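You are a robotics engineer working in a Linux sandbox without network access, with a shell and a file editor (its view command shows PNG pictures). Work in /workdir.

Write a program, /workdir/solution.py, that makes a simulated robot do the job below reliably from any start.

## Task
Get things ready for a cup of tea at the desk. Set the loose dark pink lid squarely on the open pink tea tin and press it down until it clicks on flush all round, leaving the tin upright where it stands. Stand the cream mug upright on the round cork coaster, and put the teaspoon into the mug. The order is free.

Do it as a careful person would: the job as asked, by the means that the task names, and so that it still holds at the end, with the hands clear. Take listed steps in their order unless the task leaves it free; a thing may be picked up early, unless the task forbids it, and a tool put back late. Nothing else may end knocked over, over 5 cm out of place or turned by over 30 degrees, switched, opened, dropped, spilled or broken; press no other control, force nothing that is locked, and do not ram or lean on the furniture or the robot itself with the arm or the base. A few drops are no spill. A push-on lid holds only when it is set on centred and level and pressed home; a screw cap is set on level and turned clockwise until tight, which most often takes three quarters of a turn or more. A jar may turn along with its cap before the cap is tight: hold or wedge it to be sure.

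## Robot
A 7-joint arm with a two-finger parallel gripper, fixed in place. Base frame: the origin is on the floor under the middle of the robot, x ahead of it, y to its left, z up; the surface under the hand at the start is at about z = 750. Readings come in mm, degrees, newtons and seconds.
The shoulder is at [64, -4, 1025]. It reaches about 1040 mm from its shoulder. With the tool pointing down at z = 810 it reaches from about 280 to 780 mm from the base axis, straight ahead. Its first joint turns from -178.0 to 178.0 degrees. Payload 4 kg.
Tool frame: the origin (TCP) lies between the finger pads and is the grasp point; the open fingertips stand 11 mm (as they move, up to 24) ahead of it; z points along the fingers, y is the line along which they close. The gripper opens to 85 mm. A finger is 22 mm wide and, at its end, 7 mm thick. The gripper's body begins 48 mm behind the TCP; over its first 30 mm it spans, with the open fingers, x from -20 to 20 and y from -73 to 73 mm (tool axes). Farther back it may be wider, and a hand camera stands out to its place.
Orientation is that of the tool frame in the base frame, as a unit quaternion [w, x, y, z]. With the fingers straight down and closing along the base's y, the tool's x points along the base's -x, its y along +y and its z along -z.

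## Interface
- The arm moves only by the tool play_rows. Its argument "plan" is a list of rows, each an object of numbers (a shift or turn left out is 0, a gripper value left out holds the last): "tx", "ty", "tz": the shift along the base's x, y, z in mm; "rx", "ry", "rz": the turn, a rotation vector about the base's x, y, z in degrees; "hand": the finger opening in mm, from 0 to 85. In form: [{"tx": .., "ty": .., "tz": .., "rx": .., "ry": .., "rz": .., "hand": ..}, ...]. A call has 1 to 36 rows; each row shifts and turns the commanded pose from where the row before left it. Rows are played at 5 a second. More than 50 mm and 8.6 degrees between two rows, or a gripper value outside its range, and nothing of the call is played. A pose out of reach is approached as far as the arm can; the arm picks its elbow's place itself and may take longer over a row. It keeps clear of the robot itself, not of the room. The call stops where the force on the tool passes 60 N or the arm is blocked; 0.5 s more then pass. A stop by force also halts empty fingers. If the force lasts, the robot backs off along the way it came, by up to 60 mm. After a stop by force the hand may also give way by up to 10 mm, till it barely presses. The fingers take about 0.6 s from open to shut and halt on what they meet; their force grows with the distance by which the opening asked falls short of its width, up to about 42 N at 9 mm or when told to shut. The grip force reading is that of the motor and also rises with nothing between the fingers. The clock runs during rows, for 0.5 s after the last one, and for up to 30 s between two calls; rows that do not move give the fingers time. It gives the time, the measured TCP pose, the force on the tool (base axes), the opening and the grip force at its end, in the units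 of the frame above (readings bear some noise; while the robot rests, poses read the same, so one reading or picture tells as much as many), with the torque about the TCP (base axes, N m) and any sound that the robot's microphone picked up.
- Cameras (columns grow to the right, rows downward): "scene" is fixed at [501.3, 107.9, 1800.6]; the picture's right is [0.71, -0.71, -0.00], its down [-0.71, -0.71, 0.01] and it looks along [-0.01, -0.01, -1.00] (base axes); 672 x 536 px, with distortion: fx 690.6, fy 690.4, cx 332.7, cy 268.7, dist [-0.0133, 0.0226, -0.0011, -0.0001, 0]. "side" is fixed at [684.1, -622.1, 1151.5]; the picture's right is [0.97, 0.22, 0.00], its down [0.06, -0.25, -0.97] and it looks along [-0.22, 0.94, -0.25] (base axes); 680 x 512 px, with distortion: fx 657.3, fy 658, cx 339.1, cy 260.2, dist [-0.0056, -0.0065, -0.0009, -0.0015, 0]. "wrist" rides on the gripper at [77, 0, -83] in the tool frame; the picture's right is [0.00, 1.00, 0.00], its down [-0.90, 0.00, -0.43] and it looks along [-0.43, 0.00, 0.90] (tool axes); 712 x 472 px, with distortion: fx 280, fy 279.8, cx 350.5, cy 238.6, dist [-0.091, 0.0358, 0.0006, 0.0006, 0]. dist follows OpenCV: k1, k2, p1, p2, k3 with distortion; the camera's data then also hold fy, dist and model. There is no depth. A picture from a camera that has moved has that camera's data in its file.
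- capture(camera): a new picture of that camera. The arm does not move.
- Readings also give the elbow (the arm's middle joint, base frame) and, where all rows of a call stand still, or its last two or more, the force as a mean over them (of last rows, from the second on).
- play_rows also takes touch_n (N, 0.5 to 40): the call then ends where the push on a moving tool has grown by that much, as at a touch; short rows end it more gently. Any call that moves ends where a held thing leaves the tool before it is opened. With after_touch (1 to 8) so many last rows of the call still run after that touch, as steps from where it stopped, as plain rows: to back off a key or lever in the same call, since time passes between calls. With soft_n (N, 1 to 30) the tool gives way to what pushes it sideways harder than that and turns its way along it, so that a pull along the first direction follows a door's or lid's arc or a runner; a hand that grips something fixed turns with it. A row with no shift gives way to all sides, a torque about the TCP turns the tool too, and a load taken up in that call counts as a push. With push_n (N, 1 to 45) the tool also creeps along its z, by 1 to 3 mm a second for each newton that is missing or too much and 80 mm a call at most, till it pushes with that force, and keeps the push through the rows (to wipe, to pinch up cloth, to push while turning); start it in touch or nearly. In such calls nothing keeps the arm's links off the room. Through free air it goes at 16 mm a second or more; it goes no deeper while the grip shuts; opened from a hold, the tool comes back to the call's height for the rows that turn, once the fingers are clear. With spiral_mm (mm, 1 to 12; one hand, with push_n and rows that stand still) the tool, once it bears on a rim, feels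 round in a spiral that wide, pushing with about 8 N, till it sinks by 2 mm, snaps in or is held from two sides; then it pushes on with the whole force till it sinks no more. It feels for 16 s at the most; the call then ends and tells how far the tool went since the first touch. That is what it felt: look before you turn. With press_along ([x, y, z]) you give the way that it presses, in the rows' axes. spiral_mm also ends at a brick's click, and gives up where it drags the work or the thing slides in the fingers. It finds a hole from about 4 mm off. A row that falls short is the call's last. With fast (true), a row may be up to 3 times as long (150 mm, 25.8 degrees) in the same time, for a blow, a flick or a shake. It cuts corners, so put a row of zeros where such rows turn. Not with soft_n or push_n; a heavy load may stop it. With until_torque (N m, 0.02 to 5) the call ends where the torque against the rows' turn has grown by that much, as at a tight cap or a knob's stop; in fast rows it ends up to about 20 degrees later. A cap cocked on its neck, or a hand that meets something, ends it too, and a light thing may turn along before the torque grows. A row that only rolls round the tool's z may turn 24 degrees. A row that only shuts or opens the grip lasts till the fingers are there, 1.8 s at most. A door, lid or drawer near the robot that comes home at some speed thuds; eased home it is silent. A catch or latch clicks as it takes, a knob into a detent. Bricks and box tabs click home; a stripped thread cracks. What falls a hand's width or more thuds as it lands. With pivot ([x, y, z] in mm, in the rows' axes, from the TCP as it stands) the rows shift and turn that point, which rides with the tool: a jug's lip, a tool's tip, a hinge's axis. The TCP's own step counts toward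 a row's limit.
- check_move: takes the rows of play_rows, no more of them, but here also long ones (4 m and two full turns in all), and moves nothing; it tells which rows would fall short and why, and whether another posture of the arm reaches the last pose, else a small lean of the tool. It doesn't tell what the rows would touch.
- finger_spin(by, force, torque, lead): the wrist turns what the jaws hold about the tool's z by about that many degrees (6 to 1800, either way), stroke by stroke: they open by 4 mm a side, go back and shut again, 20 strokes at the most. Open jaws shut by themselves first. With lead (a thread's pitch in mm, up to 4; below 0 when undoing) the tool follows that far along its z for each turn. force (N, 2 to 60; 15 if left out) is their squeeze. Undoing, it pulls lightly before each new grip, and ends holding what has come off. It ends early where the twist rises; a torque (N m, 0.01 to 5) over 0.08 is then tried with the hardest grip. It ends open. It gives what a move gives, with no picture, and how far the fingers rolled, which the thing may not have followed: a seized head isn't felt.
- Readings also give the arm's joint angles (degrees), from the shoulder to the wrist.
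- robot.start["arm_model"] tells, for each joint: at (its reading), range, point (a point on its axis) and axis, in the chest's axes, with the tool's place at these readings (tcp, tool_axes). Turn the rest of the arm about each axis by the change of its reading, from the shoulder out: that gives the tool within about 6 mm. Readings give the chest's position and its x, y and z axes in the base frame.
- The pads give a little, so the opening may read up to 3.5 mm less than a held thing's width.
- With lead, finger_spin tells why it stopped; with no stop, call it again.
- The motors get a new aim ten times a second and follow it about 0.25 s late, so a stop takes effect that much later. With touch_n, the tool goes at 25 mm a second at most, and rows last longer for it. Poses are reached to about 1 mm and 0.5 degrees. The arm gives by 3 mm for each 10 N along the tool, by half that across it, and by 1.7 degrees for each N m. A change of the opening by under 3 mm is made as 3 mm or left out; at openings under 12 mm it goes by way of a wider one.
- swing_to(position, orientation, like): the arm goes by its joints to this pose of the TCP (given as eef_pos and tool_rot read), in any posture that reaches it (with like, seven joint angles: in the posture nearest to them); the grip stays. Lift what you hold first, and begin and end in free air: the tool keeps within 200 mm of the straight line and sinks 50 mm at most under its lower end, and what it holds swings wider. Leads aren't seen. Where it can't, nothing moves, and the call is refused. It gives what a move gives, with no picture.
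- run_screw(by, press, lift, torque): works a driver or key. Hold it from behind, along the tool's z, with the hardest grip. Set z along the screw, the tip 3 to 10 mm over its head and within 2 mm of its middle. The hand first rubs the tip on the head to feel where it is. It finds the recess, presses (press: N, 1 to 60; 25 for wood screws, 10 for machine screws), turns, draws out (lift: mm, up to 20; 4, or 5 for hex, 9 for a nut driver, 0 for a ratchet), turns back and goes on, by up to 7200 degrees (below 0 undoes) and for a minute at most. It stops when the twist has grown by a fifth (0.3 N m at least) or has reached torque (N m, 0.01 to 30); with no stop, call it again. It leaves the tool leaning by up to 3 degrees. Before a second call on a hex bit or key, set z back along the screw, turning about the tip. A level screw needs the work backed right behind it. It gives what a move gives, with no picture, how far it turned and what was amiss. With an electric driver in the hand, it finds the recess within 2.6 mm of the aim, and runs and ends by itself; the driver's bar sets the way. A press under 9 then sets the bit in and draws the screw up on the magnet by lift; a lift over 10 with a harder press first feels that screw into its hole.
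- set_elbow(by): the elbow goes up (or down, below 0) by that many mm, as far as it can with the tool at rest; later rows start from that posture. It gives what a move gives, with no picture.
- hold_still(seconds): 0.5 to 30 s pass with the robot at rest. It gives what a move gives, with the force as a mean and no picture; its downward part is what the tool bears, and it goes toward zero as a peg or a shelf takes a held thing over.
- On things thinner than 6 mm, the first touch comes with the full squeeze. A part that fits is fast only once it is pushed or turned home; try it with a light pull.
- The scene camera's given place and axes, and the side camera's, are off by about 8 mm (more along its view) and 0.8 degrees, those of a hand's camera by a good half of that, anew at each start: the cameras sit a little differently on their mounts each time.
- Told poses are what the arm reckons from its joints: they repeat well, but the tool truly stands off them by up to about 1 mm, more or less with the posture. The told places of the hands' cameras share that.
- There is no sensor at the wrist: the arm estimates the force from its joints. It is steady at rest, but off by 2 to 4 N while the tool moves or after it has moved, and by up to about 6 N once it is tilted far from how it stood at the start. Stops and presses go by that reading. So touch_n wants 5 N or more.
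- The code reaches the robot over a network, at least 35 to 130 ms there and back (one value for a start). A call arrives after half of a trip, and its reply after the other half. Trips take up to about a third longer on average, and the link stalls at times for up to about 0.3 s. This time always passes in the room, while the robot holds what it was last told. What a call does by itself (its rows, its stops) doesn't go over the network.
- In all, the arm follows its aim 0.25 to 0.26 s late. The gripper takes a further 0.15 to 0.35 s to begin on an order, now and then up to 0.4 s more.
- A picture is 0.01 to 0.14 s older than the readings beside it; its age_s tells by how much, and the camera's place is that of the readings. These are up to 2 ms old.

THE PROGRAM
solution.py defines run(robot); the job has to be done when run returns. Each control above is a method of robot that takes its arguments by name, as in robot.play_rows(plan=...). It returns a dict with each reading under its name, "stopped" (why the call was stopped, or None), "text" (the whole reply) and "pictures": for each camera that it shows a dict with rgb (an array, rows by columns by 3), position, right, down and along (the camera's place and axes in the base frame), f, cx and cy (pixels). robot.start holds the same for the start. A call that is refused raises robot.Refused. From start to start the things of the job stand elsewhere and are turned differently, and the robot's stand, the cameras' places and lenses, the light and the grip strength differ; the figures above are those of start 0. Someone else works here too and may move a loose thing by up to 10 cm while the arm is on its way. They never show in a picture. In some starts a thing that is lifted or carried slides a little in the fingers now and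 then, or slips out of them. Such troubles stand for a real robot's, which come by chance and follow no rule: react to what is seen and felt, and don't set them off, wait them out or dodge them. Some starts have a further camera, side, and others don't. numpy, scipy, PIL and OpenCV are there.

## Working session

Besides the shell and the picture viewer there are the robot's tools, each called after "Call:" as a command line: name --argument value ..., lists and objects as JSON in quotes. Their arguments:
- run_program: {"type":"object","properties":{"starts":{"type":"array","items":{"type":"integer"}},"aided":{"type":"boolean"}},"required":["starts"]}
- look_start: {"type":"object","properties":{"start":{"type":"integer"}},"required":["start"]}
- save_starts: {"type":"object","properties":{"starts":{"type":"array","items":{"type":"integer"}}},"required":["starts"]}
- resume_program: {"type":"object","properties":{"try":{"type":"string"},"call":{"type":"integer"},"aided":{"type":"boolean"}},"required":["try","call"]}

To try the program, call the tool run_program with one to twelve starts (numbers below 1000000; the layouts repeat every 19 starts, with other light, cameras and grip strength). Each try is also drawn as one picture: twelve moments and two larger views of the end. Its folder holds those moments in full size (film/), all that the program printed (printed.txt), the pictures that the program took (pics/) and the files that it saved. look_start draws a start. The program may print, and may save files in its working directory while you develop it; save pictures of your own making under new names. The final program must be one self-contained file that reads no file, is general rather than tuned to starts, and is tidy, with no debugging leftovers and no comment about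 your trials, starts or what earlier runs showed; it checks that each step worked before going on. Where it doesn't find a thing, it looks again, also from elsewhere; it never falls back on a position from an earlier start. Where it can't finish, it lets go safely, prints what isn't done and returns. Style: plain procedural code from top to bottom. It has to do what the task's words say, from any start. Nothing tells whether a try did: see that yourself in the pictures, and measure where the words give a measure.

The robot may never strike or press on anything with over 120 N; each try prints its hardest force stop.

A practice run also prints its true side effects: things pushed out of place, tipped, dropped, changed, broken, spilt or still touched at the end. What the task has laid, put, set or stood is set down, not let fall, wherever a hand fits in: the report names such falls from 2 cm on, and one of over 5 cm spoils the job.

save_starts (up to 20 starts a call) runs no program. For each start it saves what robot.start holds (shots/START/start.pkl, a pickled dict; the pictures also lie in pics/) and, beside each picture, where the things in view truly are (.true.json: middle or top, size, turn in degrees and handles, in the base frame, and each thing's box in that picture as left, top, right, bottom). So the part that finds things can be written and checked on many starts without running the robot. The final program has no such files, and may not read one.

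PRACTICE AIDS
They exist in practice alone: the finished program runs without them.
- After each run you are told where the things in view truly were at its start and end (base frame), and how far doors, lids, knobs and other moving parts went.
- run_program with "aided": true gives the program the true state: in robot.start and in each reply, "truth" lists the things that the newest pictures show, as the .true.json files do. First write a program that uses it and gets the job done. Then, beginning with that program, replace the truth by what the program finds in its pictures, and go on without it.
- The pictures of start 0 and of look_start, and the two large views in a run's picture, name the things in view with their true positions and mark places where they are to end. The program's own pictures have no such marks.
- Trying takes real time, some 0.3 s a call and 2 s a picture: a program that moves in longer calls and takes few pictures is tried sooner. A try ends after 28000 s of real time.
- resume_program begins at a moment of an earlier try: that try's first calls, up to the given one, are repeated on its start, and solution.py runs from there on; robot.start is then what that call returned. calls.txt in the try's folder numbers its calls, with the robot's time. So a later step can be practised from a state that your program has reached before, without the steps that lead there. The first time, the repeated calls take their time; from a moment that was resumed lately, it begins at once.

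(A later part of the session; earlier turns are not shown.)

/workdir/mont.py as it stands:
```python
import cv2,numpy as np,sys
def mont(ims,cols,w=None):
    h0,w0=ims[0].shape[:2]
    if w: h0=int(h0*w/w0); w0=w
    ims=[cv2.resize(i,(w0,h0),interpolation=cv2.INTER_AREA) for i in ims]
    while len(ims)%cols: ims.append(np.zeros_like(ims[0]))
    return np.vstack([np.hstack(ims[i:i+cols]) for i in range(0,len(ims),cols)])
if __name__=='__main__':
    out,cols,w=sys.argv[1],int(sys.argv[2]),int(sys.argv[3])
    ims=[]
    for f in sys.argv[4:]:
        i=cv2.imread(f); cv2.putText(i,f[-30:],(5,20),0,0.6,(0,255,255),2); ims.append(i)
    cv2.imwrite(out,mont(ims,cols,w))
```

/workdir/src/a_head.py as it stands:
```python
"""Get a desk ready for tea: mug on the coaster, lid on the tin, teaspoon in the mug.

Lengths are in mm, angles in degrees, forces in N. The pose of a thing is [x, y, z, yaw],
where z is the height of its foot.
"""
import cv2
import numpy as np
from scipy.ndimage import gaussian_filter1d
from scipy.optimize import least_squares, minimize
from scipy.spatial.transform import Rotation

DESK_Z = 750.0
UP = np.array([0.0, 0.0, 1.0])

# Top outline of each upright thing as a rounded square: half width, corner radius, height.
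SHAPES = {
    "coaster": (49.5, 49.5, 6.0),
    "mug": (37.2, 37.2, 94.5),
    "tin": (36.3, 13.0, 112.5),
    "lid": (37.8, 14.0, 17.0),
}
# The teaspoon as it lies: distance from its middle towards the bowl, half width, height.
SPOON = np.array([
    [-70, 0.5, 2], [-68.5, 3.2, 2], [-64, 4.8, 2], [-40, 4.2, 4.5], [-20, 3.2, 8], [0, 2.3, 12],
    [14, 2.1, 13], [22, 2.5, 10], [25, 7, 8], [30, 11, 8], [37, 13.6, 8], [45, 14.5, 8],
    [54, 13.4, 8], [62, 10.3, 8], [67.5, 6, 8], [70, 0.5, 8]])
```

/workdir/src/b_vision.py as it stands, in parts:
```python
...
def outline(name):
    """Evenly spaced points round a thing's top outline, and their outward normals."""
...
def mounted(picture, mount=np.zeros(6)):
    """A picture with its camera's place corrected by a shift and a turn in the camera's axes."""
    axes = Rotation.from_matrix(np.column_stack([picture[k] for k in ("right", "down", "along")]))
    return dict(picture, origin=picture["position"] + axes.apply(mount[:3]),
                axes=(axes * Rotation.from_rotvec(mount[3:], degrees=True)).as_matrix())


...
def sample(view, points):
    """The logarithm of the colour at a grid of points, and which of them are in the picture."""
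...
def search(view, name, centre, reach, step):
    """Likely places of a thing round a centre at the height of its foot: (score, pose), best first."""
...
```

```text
7.8 [-23.5, 15.6, 2.2, 86.4, -0.5, 78.1, 0.5] (array([-25.        ,  15.51683041,   0.        ,  86.60487686,
        -0.        ,  77.87829272,   0.        ]), np.float64(39.121707276211524))
coaster None 13.1 [-0.2  0.   0.3] [15.2, 32.7, -7.2, 93.3, 7.9, 29.4, -6.2] [20. 32.  0. 94. -0. 29.  0.]
coaster None 17.0 [0.5 0.1 0.1] [2.6, 63.9, -26.3, 26.9, 23.1, 91.6, 86.1] [ 8. 62.  0. 28. -0. 90. 92.]
coaster None 20.6 [-0.5  0.   0.7] [12.5, 36.8, -12.9, 80.2, 8.5, 64.0, -6.7] [20. 36.  0. 81. -0. 63.  0.]
coaster None 24.3 [-0.6 -0.6 -0.2] [33.4, 61.9, 6.5, 27.7, -5.8, 90.7, -90.0] [ 32.  62.   0.  28.   0.  90. -92.]
tin None 27.7 [ 0.3 -0.3  0. ] [24.4, 27.4, -16.8, 98.9, 11.3, 45.2, -9.7] [36. 26.  0. 99. -0. 44.  0.]
lid None 29.7 [-0.1  0.2 -0.3] [35.5, 23.8, -20.3, 106.9, 15.1, 36.3, -13.8] [ 51.  22.   0. 107.  -0.  35.   0.]
spoon None 31.5 [-0.1  0.7 -0.4] [45.3, 29.9, -18.6, 100.3, 20.2, 27.8, -17.2] [ 58.  28.   0. 102.  -0.  25.   0.]
mug None 37.2 [ 1.4 -1.2 -0.1] [-2.5, 52.4, -8.8, 54.4, 8.9, 48.4, -4.1] [ 1. 52.  0. 55. -0. 49.  0.]

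start 8: the program ran to its end; ended at 37 s after 18 calls; force stops 0; side effects: none; picture: runs/006_start8/film.png
truly, at the start (base frame, mm): tea tin middle [443.0, 360.0, 806.0], turned 129.0 degrees; mug middle [745.0, 41.0, 797.0], turned 97.0 degrees; coaster middle [587.0, 238.0, 753.0], turned -149.0 degrees; teaspoon middle [305.0, 445.0, 757.0], turned -23.0 degrees
truly, at the end (base frame, mm): tea tin middle [443.0, 360.0, 806.0], turned 129.0 degrees; mug middle [745.0, 41.0, 797.0], turned 97.0 degrees; coaster middle [587.0, 238.0, 753.0], turned -149.0 degrees; teaspoon middle [305.0, 445.0, 757.0], turned -23.0 degrees; small desk drawer middle [831.0, 111.0, 638.0], slid to 0.0 (shut 0.0, open 340.0); wide desk drawer key middle [516.0, 213.0, 685.0], turned to -0.0 degrees (shut 0.0, open 90.0); phone middle [1032.0, 170.0, 754.0], turned -51.0 degrees; notebook cover middle [884.0, 346.0, 767.0], turned to -0.0 degrees (shut 0.0, open 170.0); leather notebook middle [883.0, 348.0, 758.0], turned -49.0 degrees; pen middle [764.0, 410.0, 755.0], turned 35.0 degrees
truly, parts that move: wide desk drawer key turns from 0 (shut) to 90 (open) degrees: -0 at the start, -0 to -0 on the way, -0 at the end; right mouse button slides from 0 (shut) to 1 (open) mm: -0 at the start, -0 to -0 on the way, -0 at the end; left mouse button slides from 0 (shut) to 1 (open) mm: -0 at the start, -0 to -0 on the way, -0 at the end; scroll wheel turns from 0 (shut) to 360 (open) degrees: 0 at the start, 0 to 0 on the way, 0 at the end; notebook cover turns from 0 (shut) to 170 (open) degrees: -0 at the start, -0 to -0 on the way, -0 at the end; small desk drawer slides from 0 (shut) to 340 (open) mm: 0 at the start, 0 to 0 on the way,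 0 at the end; wide desk drawer slides from 0 (shut) to 340 (open) mm: 0 at the start, 0 to 0 on the way, 0 at the end
[61.5, 4.1, -0.8, 86.3, 0.1, 89.5, 117.7] [420.78855735 314.48939569 309.5001454 ] [  60.     0.  1024.7]
6.7 [-24.2, 15.6, 1.5, 86.6, -0.6, 77.9, 0.8] (array([-25.        ,  15.50799206,   0.        ,  86.60058247,
        -0.        ,  77.89142546,   0.        ]), np.float64(39.10857453505889))
coaster None 12.4 [ 0.5 -0.9  0.4] [17.6, 25.6, -8.8, 106.6, 10.4, 23.2, -9.2] [ 24.  25.   0. 107.  -0.  23.   0.]
coaster None 17.1 [-0.9  1.5  0.4] [-1.1, 51.8, -30.3, 55.4, 24.0, 77.8, 80.1] [11. 49.  0. 56.  0. 76. 93.]
coaster None 21.0 [0.7 0.1 1. ] [13.9, 28.9, -15.2, 94.7, 8.7, 57.1, -7.7] [24. 28.  0. 95.  0. 57.  0.]
coaster None 25.0 [-0.8 -0.2 -1.5] [39.9, 48.6, 5.8, 56.1, -4.9, 75.5, -90.2] [ 38.  49.   0.  56.  -0.  76. -93.]
tin None 28.7 [0.1 0.  0.8] [28.1, 23.2, -20.0, 106.2, 11.9, 42.1, -11.1] [ 43.  22.   0. 107.  -0.  42.   0.]
lid None 30.6 [ 0.4  0.5 -0.5] [40.8, 31.1, -22.5, 95.1, 18.8, 42.2, -15.6] [56. 29.  0. 96. -0. 40.  0.]
spoon None 32.2 [-0.9 -0.5  0.1] [43.9, 19.2, -21.3, 119.1, 22.9, 18.7, -21.4] [ 61.  18.   0. 119.  -0.  18.   0.]
mug None 37.1 [0.1 0.2 0.1] [-3.2, 37.8, -8.2, 83.7, 8.9, 34.4, -6.9] [ 2. 37.  0. 84. -0. 33.  0.]

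start 9: the program ran to its end; ended at 38 s after 18 calls; force stops 0; side effects: none; picture: runs/006_start9/film.png
truly, at the start (base frame, mm): tea tin middle [417.0, 276.0, 806.0], turned 106.0 degrees; mug middle [822.0, -127.0, 797.0], turned 170.0 degrees; coaster middle [641.0, 225.0, 753.0], turned -88.0 degrees; teaspoon middle [444.0, 594.0, 757.0], turned -29.0 degrees; wide desk drawer key middle [480.0, 178.0, 685.0], turned to -0.0 degrees (shut 0.0, open 90.0)
truly, at the end (base frame, mm): tea tin middle [417.0, 276.0, 806.0], turned 106.0 degrees; mug middle [822.0, -127.0, 797.0], turned 170.0 degrees; coaster middle [641.0, 225.0, 753.0], turned -88.0 degrees; teaspoon middle [444.0, 594.0, 757.0], turned -29.0 degrees; small desk drawer key middle [792.0, -134.0, 685.0], turned to -0.0 degrees (shut 0.0, open 90.0); small desk drawer middle [796.0, 75.0, 638.0], slid to 0.0 (shut 0.0, open 340.0); phone middle [997.0, 134.0, 754.0], turned -51.0 degrees; phone side key middle [1040.0, 123.0, 754.0], slid to -0.0 (shut 0.0, open 1.0)
truly, parts that move: wide desk drawer key turns from 0 (shut) to 90 (open) degrees: -0 at the start, -0 to -0 on the way, -0 at the end; notebook cover turns from 0 (shut) to 170 (open) degrees: -0 at the start, -0 to -0 on the way, -0 at the end; right mouse button slides from 0 (shut) to 1 (open) mm: -0 at the start, -0 to -0 on the way, -0 at the end; scroll wheel turns from 0 (shut) to 360 (open) degrees: 0 at the start, 0 to 0 on the way, 0 at the end; left mouse button slides from 0 (shut) to 1 (open) mm: -0 at the start, -0 to -0 on the way, -0 at the end; small desk drawer slides from 0 (shut) to 340 (open) mm: 0 at the start, 0 to 0 on the way, 0 at the end; small desk drawer key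 turns from 0 (shut) to 90 (open) degrees: -0 at the start, -0 to -0 on the way, -0 at the end; wide desk drawer slides from 0 (shut) to 340 (open) mm: 0 at the start, 0 to 0 on the way, 0 at the end
[-36.4, 25.0, -75.2, 88.2, 24.3, 85.4, 140.6] [420.83736764 314.43010352 309.50008078] [  60.     0.  1024.8]
7.8 [-24.7, 15.6, 0.6, 86.6, -0.1, 77.9, 0.1] (array([-25.        ,  15.51568633,   0.        ,  86.601167  ,
        -0.        ,  77.88314667,   0.        ]), np.float64(39.116853329193034))
coaster None 12.8 [ 0.3 -0.5 -0.4] [15.4, 30.4, -8.3, 97.9, 9.8, 27.3, -8.2] [21. 30.  0. 98.  0. 27.  0.]
coaster None 16.6 [-1.   0.4  0. ] [0.9, 59.1, -27.8, 38.5, 23.6, 86.2, 83.6] [ 9. 57.  0. 39. -0. 84. 92.]
coaster None 20.2 [ 0.6 -0.7  0.2] [12.8, 34.2, -13.5, 85.2, 8.9, 61.5, -6.9] [21. 33.  0. 86. -0. 61.  0.]
coaster None 24.0 [-0.9  0.9  0.3] [35.8, 56.6, 6.9, 39.2, -5.7, 84.5, -90.7] [ 34.  57.   0.  39.  -0.  84. -92.]
tin None 27.6 [ 0.5 -0.7  0.3] [21.3, 14.6, -19.2, 119.0, 8.1, 37.4, -7.5] [ 38.  13.   0. 119.  -0.  37.   0.]
lid None 29.8 [-0.5  0.5 -0.2] [39.3, 24.8, -21.6, 105.6, 15.8, 37.1, -14.2] [ 55.  23.   0. 106.  -0.  36.   0.]
spoon None 32.1 [ 0.7  0.  -0.3] [46.8, 41.2, -18.0, 78.9, 20.1, 37.6, -14.4] [57. 39.  0. 80. -0. 36.  0.]
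mug None 38.3 [ 0.  -0.  -0.2] [-13.4, 51.5, -8.6, 56.2, 8.2, 48.0, -3.6] [-9. 51.  0. 57. -0. 47.  0.]

start 10: the program ran to its end; ended at 40 s after 19 calls; force stops 0; side effects: none; picture: runs/006_start10/film.png
truly, at the start (base frame, mm): tea tin middle [454.0, 331.0, 806.0], turned 64.0 degrees; mug middle [889.0, 37.0, 797.0], turned -35.0 degrees; coaster middle [620.0, 84.0, 753.0], turned 126.0 degrees; teaspoon middle [138.0, 561.0, 757.0], turned -19.0 degrees; lid middle [382.0, 453.0, 759.0], turned -45.0 degrees
truly, at the end (base frame, mm): tea tin middle [454.0, 331.0, 806.0], turned 64.0 degrees; mug middle [889.0, 37.0, 797.0], turned -35.0 degrees; coaster middle [620.0, 84.0, 753.0], turned 126.0 degrees; teaspoon middle [138.0, 561.0, 757.0], turned -19.0 degrees; phone middle [997.0, 134.0, 754.0], turned -51.0 degrees; small desk drawer middle [796.0, 75.0, 638.0], slid to 0.0 (shut 0.0, open 340.0); small desk drawer key middle [792.0, -134.0, 685.0], turned to -0.0 degrees (shut 0.0, open 90.0); notebook cover middle [849.0, 311.0, 767.0], turned to -0.0 degrees (shut 0.0, open 170.0); leather notebook middle [848.0, 312.0, 758.0], turned -49.0 degrees; pen middle [728.0, 375.0, 755.0], turned 35.0 degrees; desk lamp middle [1083.0, 304.0, 978.0], turned -100.0 degrees; desk lamp switch middle [1145.0, 245.0, 772.0], slid to -0.0 (shut 0.0, open 2.0); wide desk drawer key middle [480.0, 177.0, 685.0], turned to -0.0 degrees (shut 0.0, open 90.0)
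truly, parts that move: wide desk drawer key turns from 0 (shut) to 90 (open) degrees: -0 at the start, -0 to -0 on the way, -0 at the end; small desk drawer slides from 0 (shut) to 340 (open) mm: 0 at the start, 0 to 0 on the way, 0 at the end; small desk drawer key turns from 0 (shut) to 90 (open) degrees: -0 at the start, -0 to -0 on the way, -0 at the end; notebook cover turns from 0 (shut) to 170 (open) degrees: -0 at the start, -0 to -0 on the way, -0 at the end; right mouse button slides from 0 (shut) to 1 (open) mm: -0 at the start, -0 to -0 on the way, -0 at the end; scroll wheel turns from 0 (shut) to 360 (open) degrees: 0 at the start, 0 to 0 on the way, 0 at the end; left mouse button slides from 0 (shut) to 1 (open) mm: -0 at the start, -0 to -0 on the way, -0 at the end; wide desk drawer slides from 0 (shut) to 340 (open) mm: 0 at the start, 0 to 0 on the way, 0 at the end
[50.3, 14.3, 2.7, 79.3, -0.7, 86.4, 132.3] [420.78206948 314.45823252 309.50003231] [ 6.0000e+01 -1.0000e-01  1.0249e+03]
7.4 [-23.8, 15.6, 2.2, 86.4, -0.8, 78.1, 0.9] (array([-25.        ,  15.51229861,   0.        ,  86.59477411,
        -0.        ,  77.89292728,   0.        ]), np.float64(39.10707272036993))
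coaster None 11.5 [-0.2  1.3 -0.2] [4.6, 24.2, -5.4, 108.8, 6.6, 22.3, -6.0] [  9.  24.   0. 109.  -0.  22.   0.]
coaster None 15.4 [-0.3  0.  -0.2] [-17.5, 50.0, -28.6, 58.8, 21.9, 76.0, 81.2] [-5. 47.  0. 59. -0. 74. 94.]
coaster None 19.2 [ 0.  -1.   0.2] [0.7, 27.3, -11.1, 97.2, 6.3, 56.1, -5.2] [ 9. 27.  0. 97. -0. 56.  0.]
coaster None 23.1 [ 0.6 -0.1 -0.3] [26.3, 46.9, 9.7, 59.5, -7.4, 74.1, -89.1] [ 22.  47.   0.  59.  -0.  74. -94.]
tin None 27.0 [-0.8  0.2  0.3] [24.0, 22.4, -21.4, 107.8, 12.8, 42.1, -11.9] [ 40.  21.   0. 109.  -0.  41.   0.]
lid None 28.7 [ 0.5  0.2 -0.6] [36.7, 24.2, -23.8, 107.0, 17.7, 37.2, -16.2] [ 54.  22.   0. 108.  -0.  35.   0.]
spoon None 31.3 [-0.5  1.   0.5] [63.9, 26.4, -24.7, 108.2, 28.0, 24.6, -25.0] [ 82.  24.   0. 109.  -0.  22.   0.]
mug None 40.3 [-0.2 -1.   0. ] [-1.7, 55.3, -13.0, 48.8, 13.1, 51.7, -5.8] [ 3. 55.  0. 49. -0. 52.  0.]

start 14: the program ran to its end; ended at 37 s after 18 calls; force stops 0; side effects: none; picture: runs/006_start14/film.png
truly, at the start (base frame, mm): tea tin middle [421.0, 311.0, 806.0], turned -145.0 degrees; mug middle [779.0, 119.0, 797.0], turned -85.0 degrees; coaster middle [585.0, 340.0, 753.0], turned -172.0 degrees; teaspoon middle [484.0, 592.0, 757.0], turned -166.0 degrees
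truly, at the end (base frame, mm): tea tin middle [421.0, 311.0, 806.0], turned -145.0 degrees; mug middle [779.0, 119.0, 797.0], turned -85.0 degrees; coaster middle [585.0, 340.0, 753.0], turned -172.0 degrees; teaspoon middle [484.0, 592.0, 757.0], turned -166.0 degrees; notebook cover middle [920.0, 311.0, 767.0], turned to -0.0 degrees (shut 0.0, open 170.0); pen middle [799.0, 375.0, 755.0], turned 35.0 degrees; leather notebook middle [918.0, 312.0, 758.0], turned -49.0 degrees; wide desk drawer key middle [551.0, 178.0, 685.0], turned to -0.0 degrees (shut 0.0, open 90.0); small desk drawer middle [866.0, 75.0, 638.0], slid to 0.0 (shut 0.0, open 340.0); mouse battery cover middle [736.0, 449.0, 777.0], turned -37.0 degrees; phone middle [1067.0, 134.0, 754.0], turned -51.0 degrees; small desk drawer key middle [863.0, -134.0, 685.0], turned to -0.0 degrees (shut 0.0, open 90.0); mouse middle [749.0, 467.0, 759.0], turned -37.0 degrees; right mouse button middle [776.0, 479.0, 775.0], slid to -0.0 (shut 0.0, open 1.0); scroll wheel middle [766.0, 489.0, 773.0], turned to 0.0 degrees (shut 0.0, open 360.0); left mouse button middle [753.0, 496.0, 775.0], slid to -0.0 (shut 0.0, open 1.0)
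truly, parts that move: wide desk drawer key turns from 0 (shut) to 90 (open) degrees: -0 at the start, -0 to -0 on the way, -0 at the end; left mouse button slides from 0 (shut) to 1 (open) mm: -0 at the start, -0 to -0 on the way, -0 at the end; scroll wheel turns from 0 (shut) to 360 (open) degrees: 0 at the start, 0 to 0 on the way, 0 at the end; right mouse button slides from 0 (shut) to 1 (open) mm: -0 at the start, -0 to -0 on the way, -0 at the end; notebook cover turns from 0 (shut) to 170 (open) degrees: -0 at the start, -0 to -0 on the way, -0 at the end; wide desk drawer slides from 0 (shut) to 340 (open) mm: 0 at the start, 0 to 0 on the way, 0 at the end; laptop lid turns from 0 (shut) to 110 (open) degrees: -0 at the start, -0 to -0 on the way, -0 at the end; small desk drawer slides from 0 (shut) to 340 (open) mm: 0 at the start, 0 to 0 on the way, 0 at the end
[-10.3, 16.8, -44.4, 76.6, 11.7, 91.1, 147.4] [420.77125615 314.41612554 309.50006462] [  60.1    0.  1024.7]
8.2 [-24.1, 15.6, 1.5, 86.3, -0.5, 78.3, 0.5] (array([-25.        ,  15.51812914,   0.        ,  86.58650694,
        -0.        ,  77.89536392,   0.        ]), np.float64(39.104636076189536))
coaster None 14.0 [ 0.3 -0.3 -1. ] [26.1, 30.8, -9.8, 97.8, 11.6, 26.9, -9.6] [33. 30.  0. 98.  0. 27.  0.]
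coaster None 18.0 [-0.8 -0.1  0.2] [12.5, 59.6, -29.2, 37.6, 25.0, 86.7, 83.2] [20. 57.  0. 38.  0. 85. 92.]
coaster None 21.7 [-0.1  0.5  1.3] [23.2, 34.6, -15.9, 84.7, 10.3, 61.9, -8.6] [33. 34.  0. 85. -0. 61.  0.]
coaster None 25.3 [ 0.7 -0.1 -0.6] [46.4, 57.2, 4.4, 38.0, -3.9, 84.9, -90.6] [ 45.  57.   0.  38.  -0.  85. -92.]
tin None 28.8 [-1.1 -0.1 -0.8] [25.6, 17.5, -18.8, 115.2, 9.8, 38.3, -9.2] [ 41.  16.   0. 115.  -0.  38.   0.]
lid None 30.6 [1.5 0.9 0.6] [36.1, 28.9, -18.6, 97.7, 14.7, 40.9, -12.5] [49. 27.  0. 99. -0. 39.  0.]
spoon None 32.8 [-0.1 -0.3 -1.1] [45.5, 43.4, -16.5, 74.5, 18.7, 39.2, -13.0] [54. 42.  0. 75. -0. 38.  0.]
mug None 37.2 [-0.5 -0.5  1.5] [5.2, 42.8, -10.2, 74.1, 11.1, 38.8, -7.1] [11. 42.  0. 74. -0. 39.  0.]

start 16: the program ran to its end; ended at 28 s after 14 calls; force stops 0; side effects: none; picture: runs/006_start16/film.png
truly, at the start (base frame, mm): tea tin middle [397.0, 342.0, 806.0], turned -79.0 degrees; mug middle [883.0, -48.0, 797.0], turned -37.0 degrees; coaster middle [723.0, 65.0, 753.0], turned -56.0 degrees; teaspoon middle [486.0, 568.0, 757.0], turned 129.0 degrees
truly, at the end (base frame, mm): tea tin middle [397.0, 342.0, 806.0], turned -79.0 degrees; mug middle [939.0, 3.0, 797.0], turned -35.0 degrees; coaster middle [723.0, 65.0, 753.0], turned -56.0 degrees; teaspoon middle [486.0, 568.0, 757.0], turned 129.0 degrees; small desk drawer key middle [828.0, -99.0, 685.0], turned to -0.0 degrees (shut 0.0, open 90.0); small desk drawer middle [831.0, 111.0, 638.0], slid to 0.0 (shut 0.0, open 340.0); phone middle [1032.0, 170.0, 754.0], turned -51.0 degrees; phone side key middle [1075.0, 158.0, 754.0], slid to -0.0 (shut 0.0, open 1.0); notebook cover middle [884.0, 346.0,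 767.0], turned to -0.0 degrees (shut 0.0, open 170.0); leather notebook middle [883.0, 348.0, 758.0], turned -49.0 degrees
truly, parts that move: small desk drawer key turns from 0 (shut) to 90 (open) degrees: -0 at the start, -0 to -0 on the way, -0 at the end; small desk drawer slides from 0 (shut) to 340 (open) mm: 0 at the start, 0 to 0 on the way, 0 at the end; wide desk drawer key turns from 0 (shut) to 90 (open) degrees: -0 at the start, -0 to -0 on the way, -0 at the end; notebook cover turns from 0 (shut) to 170 (open) degrees: -0 at the start, -0 to -0 on the way, -0 at the end; wide desk drawer slides from 0 (shut) to 340 (open) mm: 0 at the start, 0 to 0 on the way, 0 at the end; left mouse button slides from 0 (shut) to 1 (open) mm: -0 at the start, -0 to -0 on the way, -0 at the end; scroll wheel turns from 0 (shut) to 360 (open) degrees: 0 at the start, 0 to 0 on the way, 0 at the end; right mouse button slides from 0 (shut) to 1 (open) mm: -0 at the start, -0 to -0 on the way, -0 at the end
[19.5, 1.2, -5.9, 86.1, 0.1, 92.7, 154.7] [420.77551022 314.42662101 309.50003231] [ 6.0000e+01 -1.0000e-01  1.0246e+03]
8.5 [-23.8, 15.6, 2.1, 86.5, -0.7, 78.1, 1.0] (array([-25.        ,  15.51666384,   0.        ,  86.58886854,
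        -0.        ,  77.89446762,   0.        ]), np.float64(39.10553237781552))
coaster None 13.2 [0.2 0.8 0.3] [3.3, 34.8, -3.8, 89.1, 5.1, 31.0, -4.2] [ 6. 35.  0. 89. -0. 31.  0.]
skip coaster 80 0 4.257233589274267
coaster None 14.9 [-0.4 -0.1  0.8] [2.1, 38.7, -6.2, 75.7, 4.3, 65.7, -2.9] [ 6. 39.  0. 76. -0. 66.  0.]
skip coaster -80 0 4.257233589274267
tin None 18.2 [-0.4 -0.2 -1.5] [29.4, 18.3, -20.0, 114.2, 10.5, 39.0, -10.2] [ 45.  17.   0. 115.  -0.  39.   0.]
lid None 20.5 [0.6 0.6 0.2] [40.2, 31.4, -19.6, 93.8, 15.4, 42.4, -12.7] [54. 29.  0. 95. -0. 41.  0.]
spoon None 22.4 [ 0.  -0.7 -0.8] [43.9, 41.2, -16.5, 78.7, 18.9, 37.4, -13.3] [53. 40.  0. 79.  0. 36.  0.]
mug None 27.9 [-0.4  0.3  0. ] [-5.8, 53.9, -7.9, 50.9, 8.1, 50.4, -3.8] [-3. 54.  0. 51. -0. 50.  0.]

start 17: the program ran to its end; ended at 36 s after 16 calls; force stops 0; side effects: none; picture: runs/006_start17/film.png
truly, at the start (base frame, mm): tea tin middle [603.0, 154.0, 806.0], turned 92.0 degrees; mug middle [646.0, -340.0, 797.0], turned -102.0 degrees; coaster middle [524.0, 43.0, 753.0], turned 13.0 degrees; teaspoon middle [593.0, 441.0, 757.0], turned -167.0 degrees; wide desk drawer key middle [465.0, 86.0, 685.0], turned to -0.0 degrees (shut 0.0, open 90.0); pen middle [780.0, 50.0, 755.0], turned -10.0 degrees; mouse battery cover middle [788.0, 147.0, 777.0], turned -82.0 degrees
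truly, at the end (base frame, mm): tea tin middle [603.0, 154.0, 806.0], turned 92.0 degrees; mug middle [646.0, -340.0, 797.0], turned -102.0 degrees; coaster middle [524.0, 43.0, 753.0], turned 13.0 degrees; teaspoon middle [593.0, 441.0, 757.0], turned -167.0 degrees; phone middle [799.0, -310.0, 754.0], turned -96.0 degrees; small desk drawer middle [616.0, -210.0, 638.0], slid to 0.0 (shut 0.0, open 340.0); notebook cover middle [820.0, -81.0, 767.0], turned to -0.0 degrees (shut 0.0, open 170.0); leather notebook middle [820.0, -79.0, 758.0], turned -94.0 degrees; desk lamp middle [980.0, -251.0, 978.0], turned -145.0 degrees; pen middle [780.0, 50.0, 755.0], turned -10.0 degrees
truly, parts that move: wide desk drawer key turns from 0 (shut) to 90 (open) degrees: -0 at the start, -0 to -0 on the way, -0 at the end; small desk drawer key turns from 0 (shut) to 90 (open) degrees: -0 at the start, -0 to -0 on the way, -0 at the end; notebook cover turns from 0 (shut) to 170 (open) degrees: -0 at the start, -0 to -0 on the way, -0 at the end; small desk drawer slides from 0 (shut) to 340 (open) mm: 0 at the start, 0 to 0 on the way, 0 at the end; right mouse button slides from 0 (shut) to 1 (open) mm: -0 at the start, -0 to -0 on the way, -0 at the end; scroll wheel turns from 0 (shut) to 360 (open) degrees: 0 at the start, 0 to 0 on the way, 0 at the end; left mouse button slides from 0 (shut) to 1 (open) mm: -0 at the start, -0 to -0 on the way, -0 at the end; wide desk drawer slides from 0 (shut) to 340 (open) mm: 0 at the start, 0 to 0 on the way, 0 at the end
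[-44.4, 37.8, -82.8, 83.0, 37.4, 91.1, 144.3] [420.81379493 314.467391   309.50058158] [ 5.9900e+01 -2.0000e-01  1.0249e+03]
8.0 [-25.1, 15.7, 0.1, 86.4, 0.0, 78.2, 0.3] (array([-25.        ,  15.51077692,   0.        ,  86.60208903,
        -0.        ,  77.88713406,   0.        ]), np.float64(39.11286594467667))
skip coaster 0 25 10.520799249891432
coaster None 13.0 [0.6 0.  0.9] [-25.1, 36.5, -23.3, 83.2, 14.9, 63.5, 84.4] [-11.  34.   0.  84.  -0.  62.  96.]
coaster None 17.0 [-1.   0.  -0.7] [-0.6, 15.5, -7.3, 115.7, 2.9, 48.8, -3.3] [  5.  15.   0. 116.  -0.  49.   0.]
coaster None 20.9 [ 0.2 -0.3 -1.1] [27.7, 34.2, 10.6, 84.6, -7.1, 62.0, -90.3] [ 22.  34.   0.  84.   0.  62. -96.]
tin None 24.5 [0.2 0.2 1. ] [7.0, 26.8, -12.2, 99.2, 7.8, 44.6, -6.5] [16. 26.  0. 99. -0. 44.  0.]
lid None 27.4 [ 0.9  0.1 -0.5] [23.6, 31.5, -15.6, 92.9, 12.6, 42.6, -10.4] [34. 30.  0. 94. -0. 41.  0.]
spoon None 29.2 [-0.3 -0.1 -0.9] [31.2, 38.8, -14.2, 83.1, 16.4, 34.9, -12.2] [40. 38.  0. 83. -0. 34.  0.]
mug None 35.8 [-0.1  0.9 -1.3] [-31.2, 35.5, -3.9, 88.4, 4.0, 31.0, -3.0] [-29.  35.   0.  88.  -0.  32.   0.]

start 18: the program ran to its end; ended at 37 s after 16 calls; force stops 0; side effects: none; picture: runs/006_start18/film.png
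truly, at the start (base frame, mm): tea tin middle [502.0, 188.0, 806.0], turned -116.0 degrees; mug middle [715.0, 111.0, 797.0], turned -157.0 degrees; coaster middle [602.0, 258.0, 753.0], turned -47.0 degrees; teaspoon middle [329.0, 340.0, 757.0], turned 112.0 degrees
truly, at the end (base frame, mm): tea tin middle [502.0, 188.0, 806.0], turned -116.0 degrees; mug middle [790.0, 106.0, 797.0], turned -155.0 degrees; coaster middle [602.0, 258.0, 753.0], turned -47.0 degrees; teaspoon middle [329.0, 340.0, 757.0], turned 112.0 degrees; notebook cover middle [849.0, 311.0, 767.0], turned to -0.0 degrees (shut 0.0, open 170.0); small desk drawer middle [796.0, 75.0, 638.0], slid to 0.0 (shut 0.0, open 340.0); leather notebook middle [848.0, 312.0, 758.0], turned -49.0 degrees; pen middle [728.0, 375.0, 755.0], turned 35.0 degrees; wide desk drawer key middle [480.0, 178.0, 685.0], turned to -0.0 degrees (shut 0.0, open 90.0); phone middle [997.0, 134.0, 754.0], turned -51.0 degrees; mouse battery cover middle [665.0, 449.0, 777.0], turned -37.0 degrees; mouse middle [679.0, 467.0, 759.0], turned -37.0 degrees; right mouse button middle [705.0, 479.0, 775.0], slid to -0.0 (shut 0.0, open 1.0); scroll wheel middle [696.0, 489.0, 773.0], turned to 0.0 degrees (shut 0.0, open 360.0); left mouse button middle [683.0, 496.0, 775.0], slid to -0.0 (shut 0.0, open 1.0); memory stick middle [572.0, 482.0, 754.0], turned 25.0 degrees
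truly, parts that move: wide desk drawer key turns from 0 (shut) to 90 (open) degrees: -0 at the start, -0 to -0 on the way, -0 at the end; right mouse button slides from 0 (shut) to 1 (open) mm: -0 at the start, -0 to -0 on the way, -0 at the end; left mouse button slides from 0 (shut) to 1 (open) mm: -0 at the start, -0 to -0 on the way, -0 at the end; scroll wheel turns from 0 (shut) to 360 (open) degrees: 0 at the start, 0 to 0 on the way, 0 at the end; notebook cover turns from 0 (shut) to 170 (open) degrees: -0 at the start, -0 to -0 on the way, -0 at the end; small desk drawer slides from 0 (shut) to 340 (open) mm: 0 at the start, 0 to 0 on the way, 0 at the end; small desk drawer key turns from 0 (shut) to 90 (open) degrees: -0 at the start, -0 to -0 on the way, -0 at the end; wide desk drawer slides from 0 (shut) to 340 (open) mm: 0 at the start, 0 to 0 on the way, 0 at the end
[19.3, 8.1, 35.9, 77.7, -4.8, 95.6, -164.2] [420.75182709 314.41865403 309.50025848] [  60.     0.  1024.9]
9.0 [-23.6, 15.5, 2.2, 86.6, -0.7, 78.0, 0.9] (array([-25.        ,  15.51793656,   0.        ,  86.58314609,
        -0.        ,  77.89891735,   0.        ]), np.float64(39.101082648281306))
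coaster None 14.2 [0.2 0.3 0.2] [19.9, 27.9, -8.0, 102.5, 10.0, 25.0, -8.7] [ 25.  28.   0. 103.  -0.  25.   0.]
coaster None 18.1 [-0.4 -0.5  0.7] [2.0, 55.5, -30.4, 47.2, 24.6, 82.2, 81.5] [13. 52.  0. 48.  0. 79. 93.]
coaster None 22.0 [ 0.3 -0.3  1. ] [16.4, 31.5, -13.8, 90.0, 8.3, 59.5, -7.3] [25. 31.  0. 91. -0. 59.  0.]
coaster None 25.9 [-0.3  0.  -1.6] [40.6, 52.5, 6.8, 48.2, -5.7, 79.8, -89.8] [ 38.  52.   0.  48.  -0.  79. -93.]
tin None 29.7 [-0.7 -0.4  1. ] [11.3, 17.3, -14.4, 114.5, 7.3, 38.6, -7.1] [ 23.  17.   0. 115.  -0.  39.   0.]
lid None 32.3 [ 0.5  1.2 -0.4] [39.0, 25.9, -21.7, 103.9, 16.3, 37.9, -14.7] [ 55.  24.   0. 105.  -0.  36.   0.]
skip spoon 0 25 9.02194695596195
mug None 36.5 [ 0.4 -1.2 -0.5] [3.3, 37.4, -10.4, 84.9, 11.2, 33.7, -7.9] [10. 37.  0. 85. -0. 33.  0.]

start 34: the program ran to its end; ended at 38 s after 17 calls; force stops 0; side effects: none; picture: runs/006_start34/film.png
truly, at the start (base frame, mm): tea tin middle [561.0, 248.0, 806.0], turned -62.0 degrees; mug middle [822.0, -3.0, 797.0], turned 55.0 degrees; coaster middle [467.0, 166.0, 753.0], turned 151.0 degrees; teaspoon middle [77.0, 565.0, 757.0], turned 49.0 degrees; lid middle [311.0, 453.0, 759.0], turned -45.0 degrees; memory stick middle [501.0, 482.0, 754.0], turned 25.0 degrees; eraser middle [494.0, 557.0, 755.0], turned -37.0 degrees
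truly, at the end (base frame, mm): tea tin middle [561.0, 248.0, 806.0], turned -62.0 degrees; mug middle [822.0, -3.0, 797.0], turned 55.0 degrees; coaster middle [467.0, 166.0, 753.0], turned 151.0 degrees; teaspoon middle [77.0, 565.0, 757.0], turned 49.0 degrees; small desk drawer key middle [722.0, -134.0, 685.0], turned to -0.0 degrees (shut 0.0, open 90.0); phone middle [926.0, 134.0, 754.0], turned -51.0 degrees; phone side key middle [969.0, 123.0, 754.0], slid to -0.0 (shut 0.0, open 1.0); small desk drawer middle [725.0, 75.0, 638.0], slid to 0.0 (shut 0.0, open 340.0); notebook cover middle [778.0, 311.0, 767.0], turned to -0.0 degrees (shut 0.0, open 170.0); leather notebook middle [777.0, 312.0, 758.0], turned -49.0 degrees; desk lamp switch middle [1075.0, 246.0, 772.0], slid to -0.0 (shut 0.0, open 2.0); desk lamp middle [1012.0, 304.0, 978.0], turned -100.0 degrees; pen middle [657.0, 375.0, 755.0], turned 35.0 degrees
truly, parts that move: wide desk drawer key turns from 0 (shut) to 90 (open) degrees: -0 at the start, -0 to -0 on the way, -0 at the end; small desk drawer slides from 0 (shut) to 340 (open) mm: 0 at the start, 0 to 0 on the way, 0 at the end; small desk drawer key turns from 0 (shut) to 90 (open) degrees: -0 at the start, -0 to -0 on the way, -0 at the end; notebook cover turns from 0 (shut) to 170 (open) degrees: -0 at the start, -0 to -0 on the way, -0 at the end; left mouse button slides from 0 (shut) to 1 (open) mm: -0 at the start, -0 to -0 on the way, -0 at the end; right mouse button slides from 0 (shut) to 1 (open) mm: -0 at the start, -0 to -0 on the way, -0 at the end; scroll wheel turns from 0 (shut) to 360 (open) degrees: 0 at the start, 0 to 0 on the way, 0 at the end; wide desk drawer slides from 0 (shut) to 340 (open) mm: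 0 at the start, 0 to 0 on the way, 0 at the end
[63.4, 15.9, -1.8, 81.1, 0.5, 83.0, 114.9] [420.71802909 314.44091655 309.50006462] [ 6.0000e+01 -3.0000e-01  1.0248e+03]
6.5 [-24.1, 15.2, 1.6, 86.9, -0.5, 77.6, 0.6] (array([-25.        ,  15.51517991,   0.        ,  86.58000946,
        -0.        ,  77.90481062,   0.        ]), np.float64(39.09518937771254))
skip coaster 0 25 9.311617094965676
coaster None 11.8 [-0.5  0.5 -1.8] [-12.1, 34.3, -27.6, 89.2, 17.8, 61.0, 82.1] [ 5. 31.  0. 90. -0. 59. 97.]
coaster None 15.8 [ 0.3 -0.8  0.4] [10.6, 12.9, -13.3, 119.6, 4.0, 47.8, -4.3] [ 22.  12.   0. 120.  -0.  48.   0.]
coaster None 19.8 [0.4 0.3 0.1] [40.7, 31.1, 2.4, 89.6, -1.5, 59.5, -95.5] [ 39.  31.   0.  90.  -0.  59. -97.]
tin None 23.6 [0.4 0.  0.4] [13.6, 26.9, -17.8, 99.9, 11.9, 44.8, -10.2] [ 26.  26.   0. 100.   0.  44.   0.]
lid None 26.4 [-0.7 -0.4 -0.2] [40.5, 19.6, -28.7, 115.0, 18.5, 34.1, -17.6] [ 63.  17.   0. 116.  -0.  32.   0.]
spoon None 28.9 [0.7 0.4 0. ] [67.4, 27.0, -28.5, 108.0, 32.2, 26.0, -28.6] [ 88.  24.   0. 109.  -0.  22.   0.]
mug None 38.0 [-0.6 -0.1  0.2] [-8.2, 45.8, -12.8, 68.5, 13.2, 41.7, -8.1] [-1. 45.  0. 69. -0. 41.  0.]
```

```bash
cd /workdir
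cat > t5.py <<'E'
import pickle,json,sys,glob,numpy as np
from mont import mont
exec(open('src/a_head.py').read()+open('src/b_vision.py').read())
np.set_printoptions(precision=2,suppress=True,linewidth=160)
rows={n:[] for n in('tin','lid','mug','spoon')}
for d in sorted(glob.glob('runs/006_*')):
    L=pickle.load(open(d+'/log.pkl','rb'));o=[]
    for n,s,r in L[1:]:
        if n=='coaster':continue
        v=mounted(s['pictures']['wrist'])
        f=search(v,n,np.r_[v['origin'][:2],750],170,1.5);o.append('%s %.2f %.2f'%(n,f[0][0],f[1][0]))
        h=85 if n in('mug','spoon') else 55
        t=np.linspace(-h,h,160);g=np.stack(np.meshgrid(t,-t,[0.]),-1)[:,:,0]+f[0][1][:3]+outline(n)[0][:,2].mean()*UP
        rows[n].append(np.clip((np.exp(sample(v,g)[0])-12)*1.3,0,255).astype(np.uint8)[...,::-1])
    print(d[-7:],o)
cv2.imwrite('v/a.png',np.vstack([mont(r,12) for r in rows.values()]))
E
python3 t5.py
```

```text
_start1 ['tin 0.93 0.35', 'lid 0.90 0.01', 'spoon 0.76 0.54', 'mug 0.92 0.17']
start10 ['tin 0.73 0.46', 'lid 0.76 0.02', 'spoon 0.82 0.53', 'mug 0.93 0.13']
start14 ['tin 0.87 0.24', 'lid 0.87 0.00', 'spoon 0.78 0.53', 'mug 0.90 0.13']
start16 ['tin 0.82 0.21', 'lid 0.87 0.00', 'spoon 0.78 0.45', 'mug 0.84 0.24']
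start17 ['tin 0.93 0.42', 'lid 0.92 0.00', 'spoon 0.77 0.44', 'mug 0.95 0.08']
start18 ['tin 0.61 0.31', 'lid 0.84 0.00', 'mug 0.93 0.24']
start34 ['tin 0.96 0.23', 'lid 0.92 0.00', 'spoon 0.71 0.49', 'mug 0.93 0.22']
_start4 ['tin 0.92 0.44', 'lid 0.88 0.00', 'spoon 0.73 0.49', 'mug 0.89 0.22']
_start6 ['tin 0.87 0.27', 'lid 0.86 0.00', 'spoon 0.76 0.42', 'mug 0.94 0.25']
_start7 ['tin 0.97 0.41', 'lid 0.87 0.07', 'spoon 0.81 0.45', 'mug 0.91 0.15']
_start8 ['tin 0.89 0.37', 'lid 0.83 0.00', 'spoon 0.84 0.50', 'mug 0.95 0.15']
_start9 ['tin 0.93 0.31', 'lid 0.86 0.00', 'spoon 0.80 0.47', 'mug 0.91 0.24']
```

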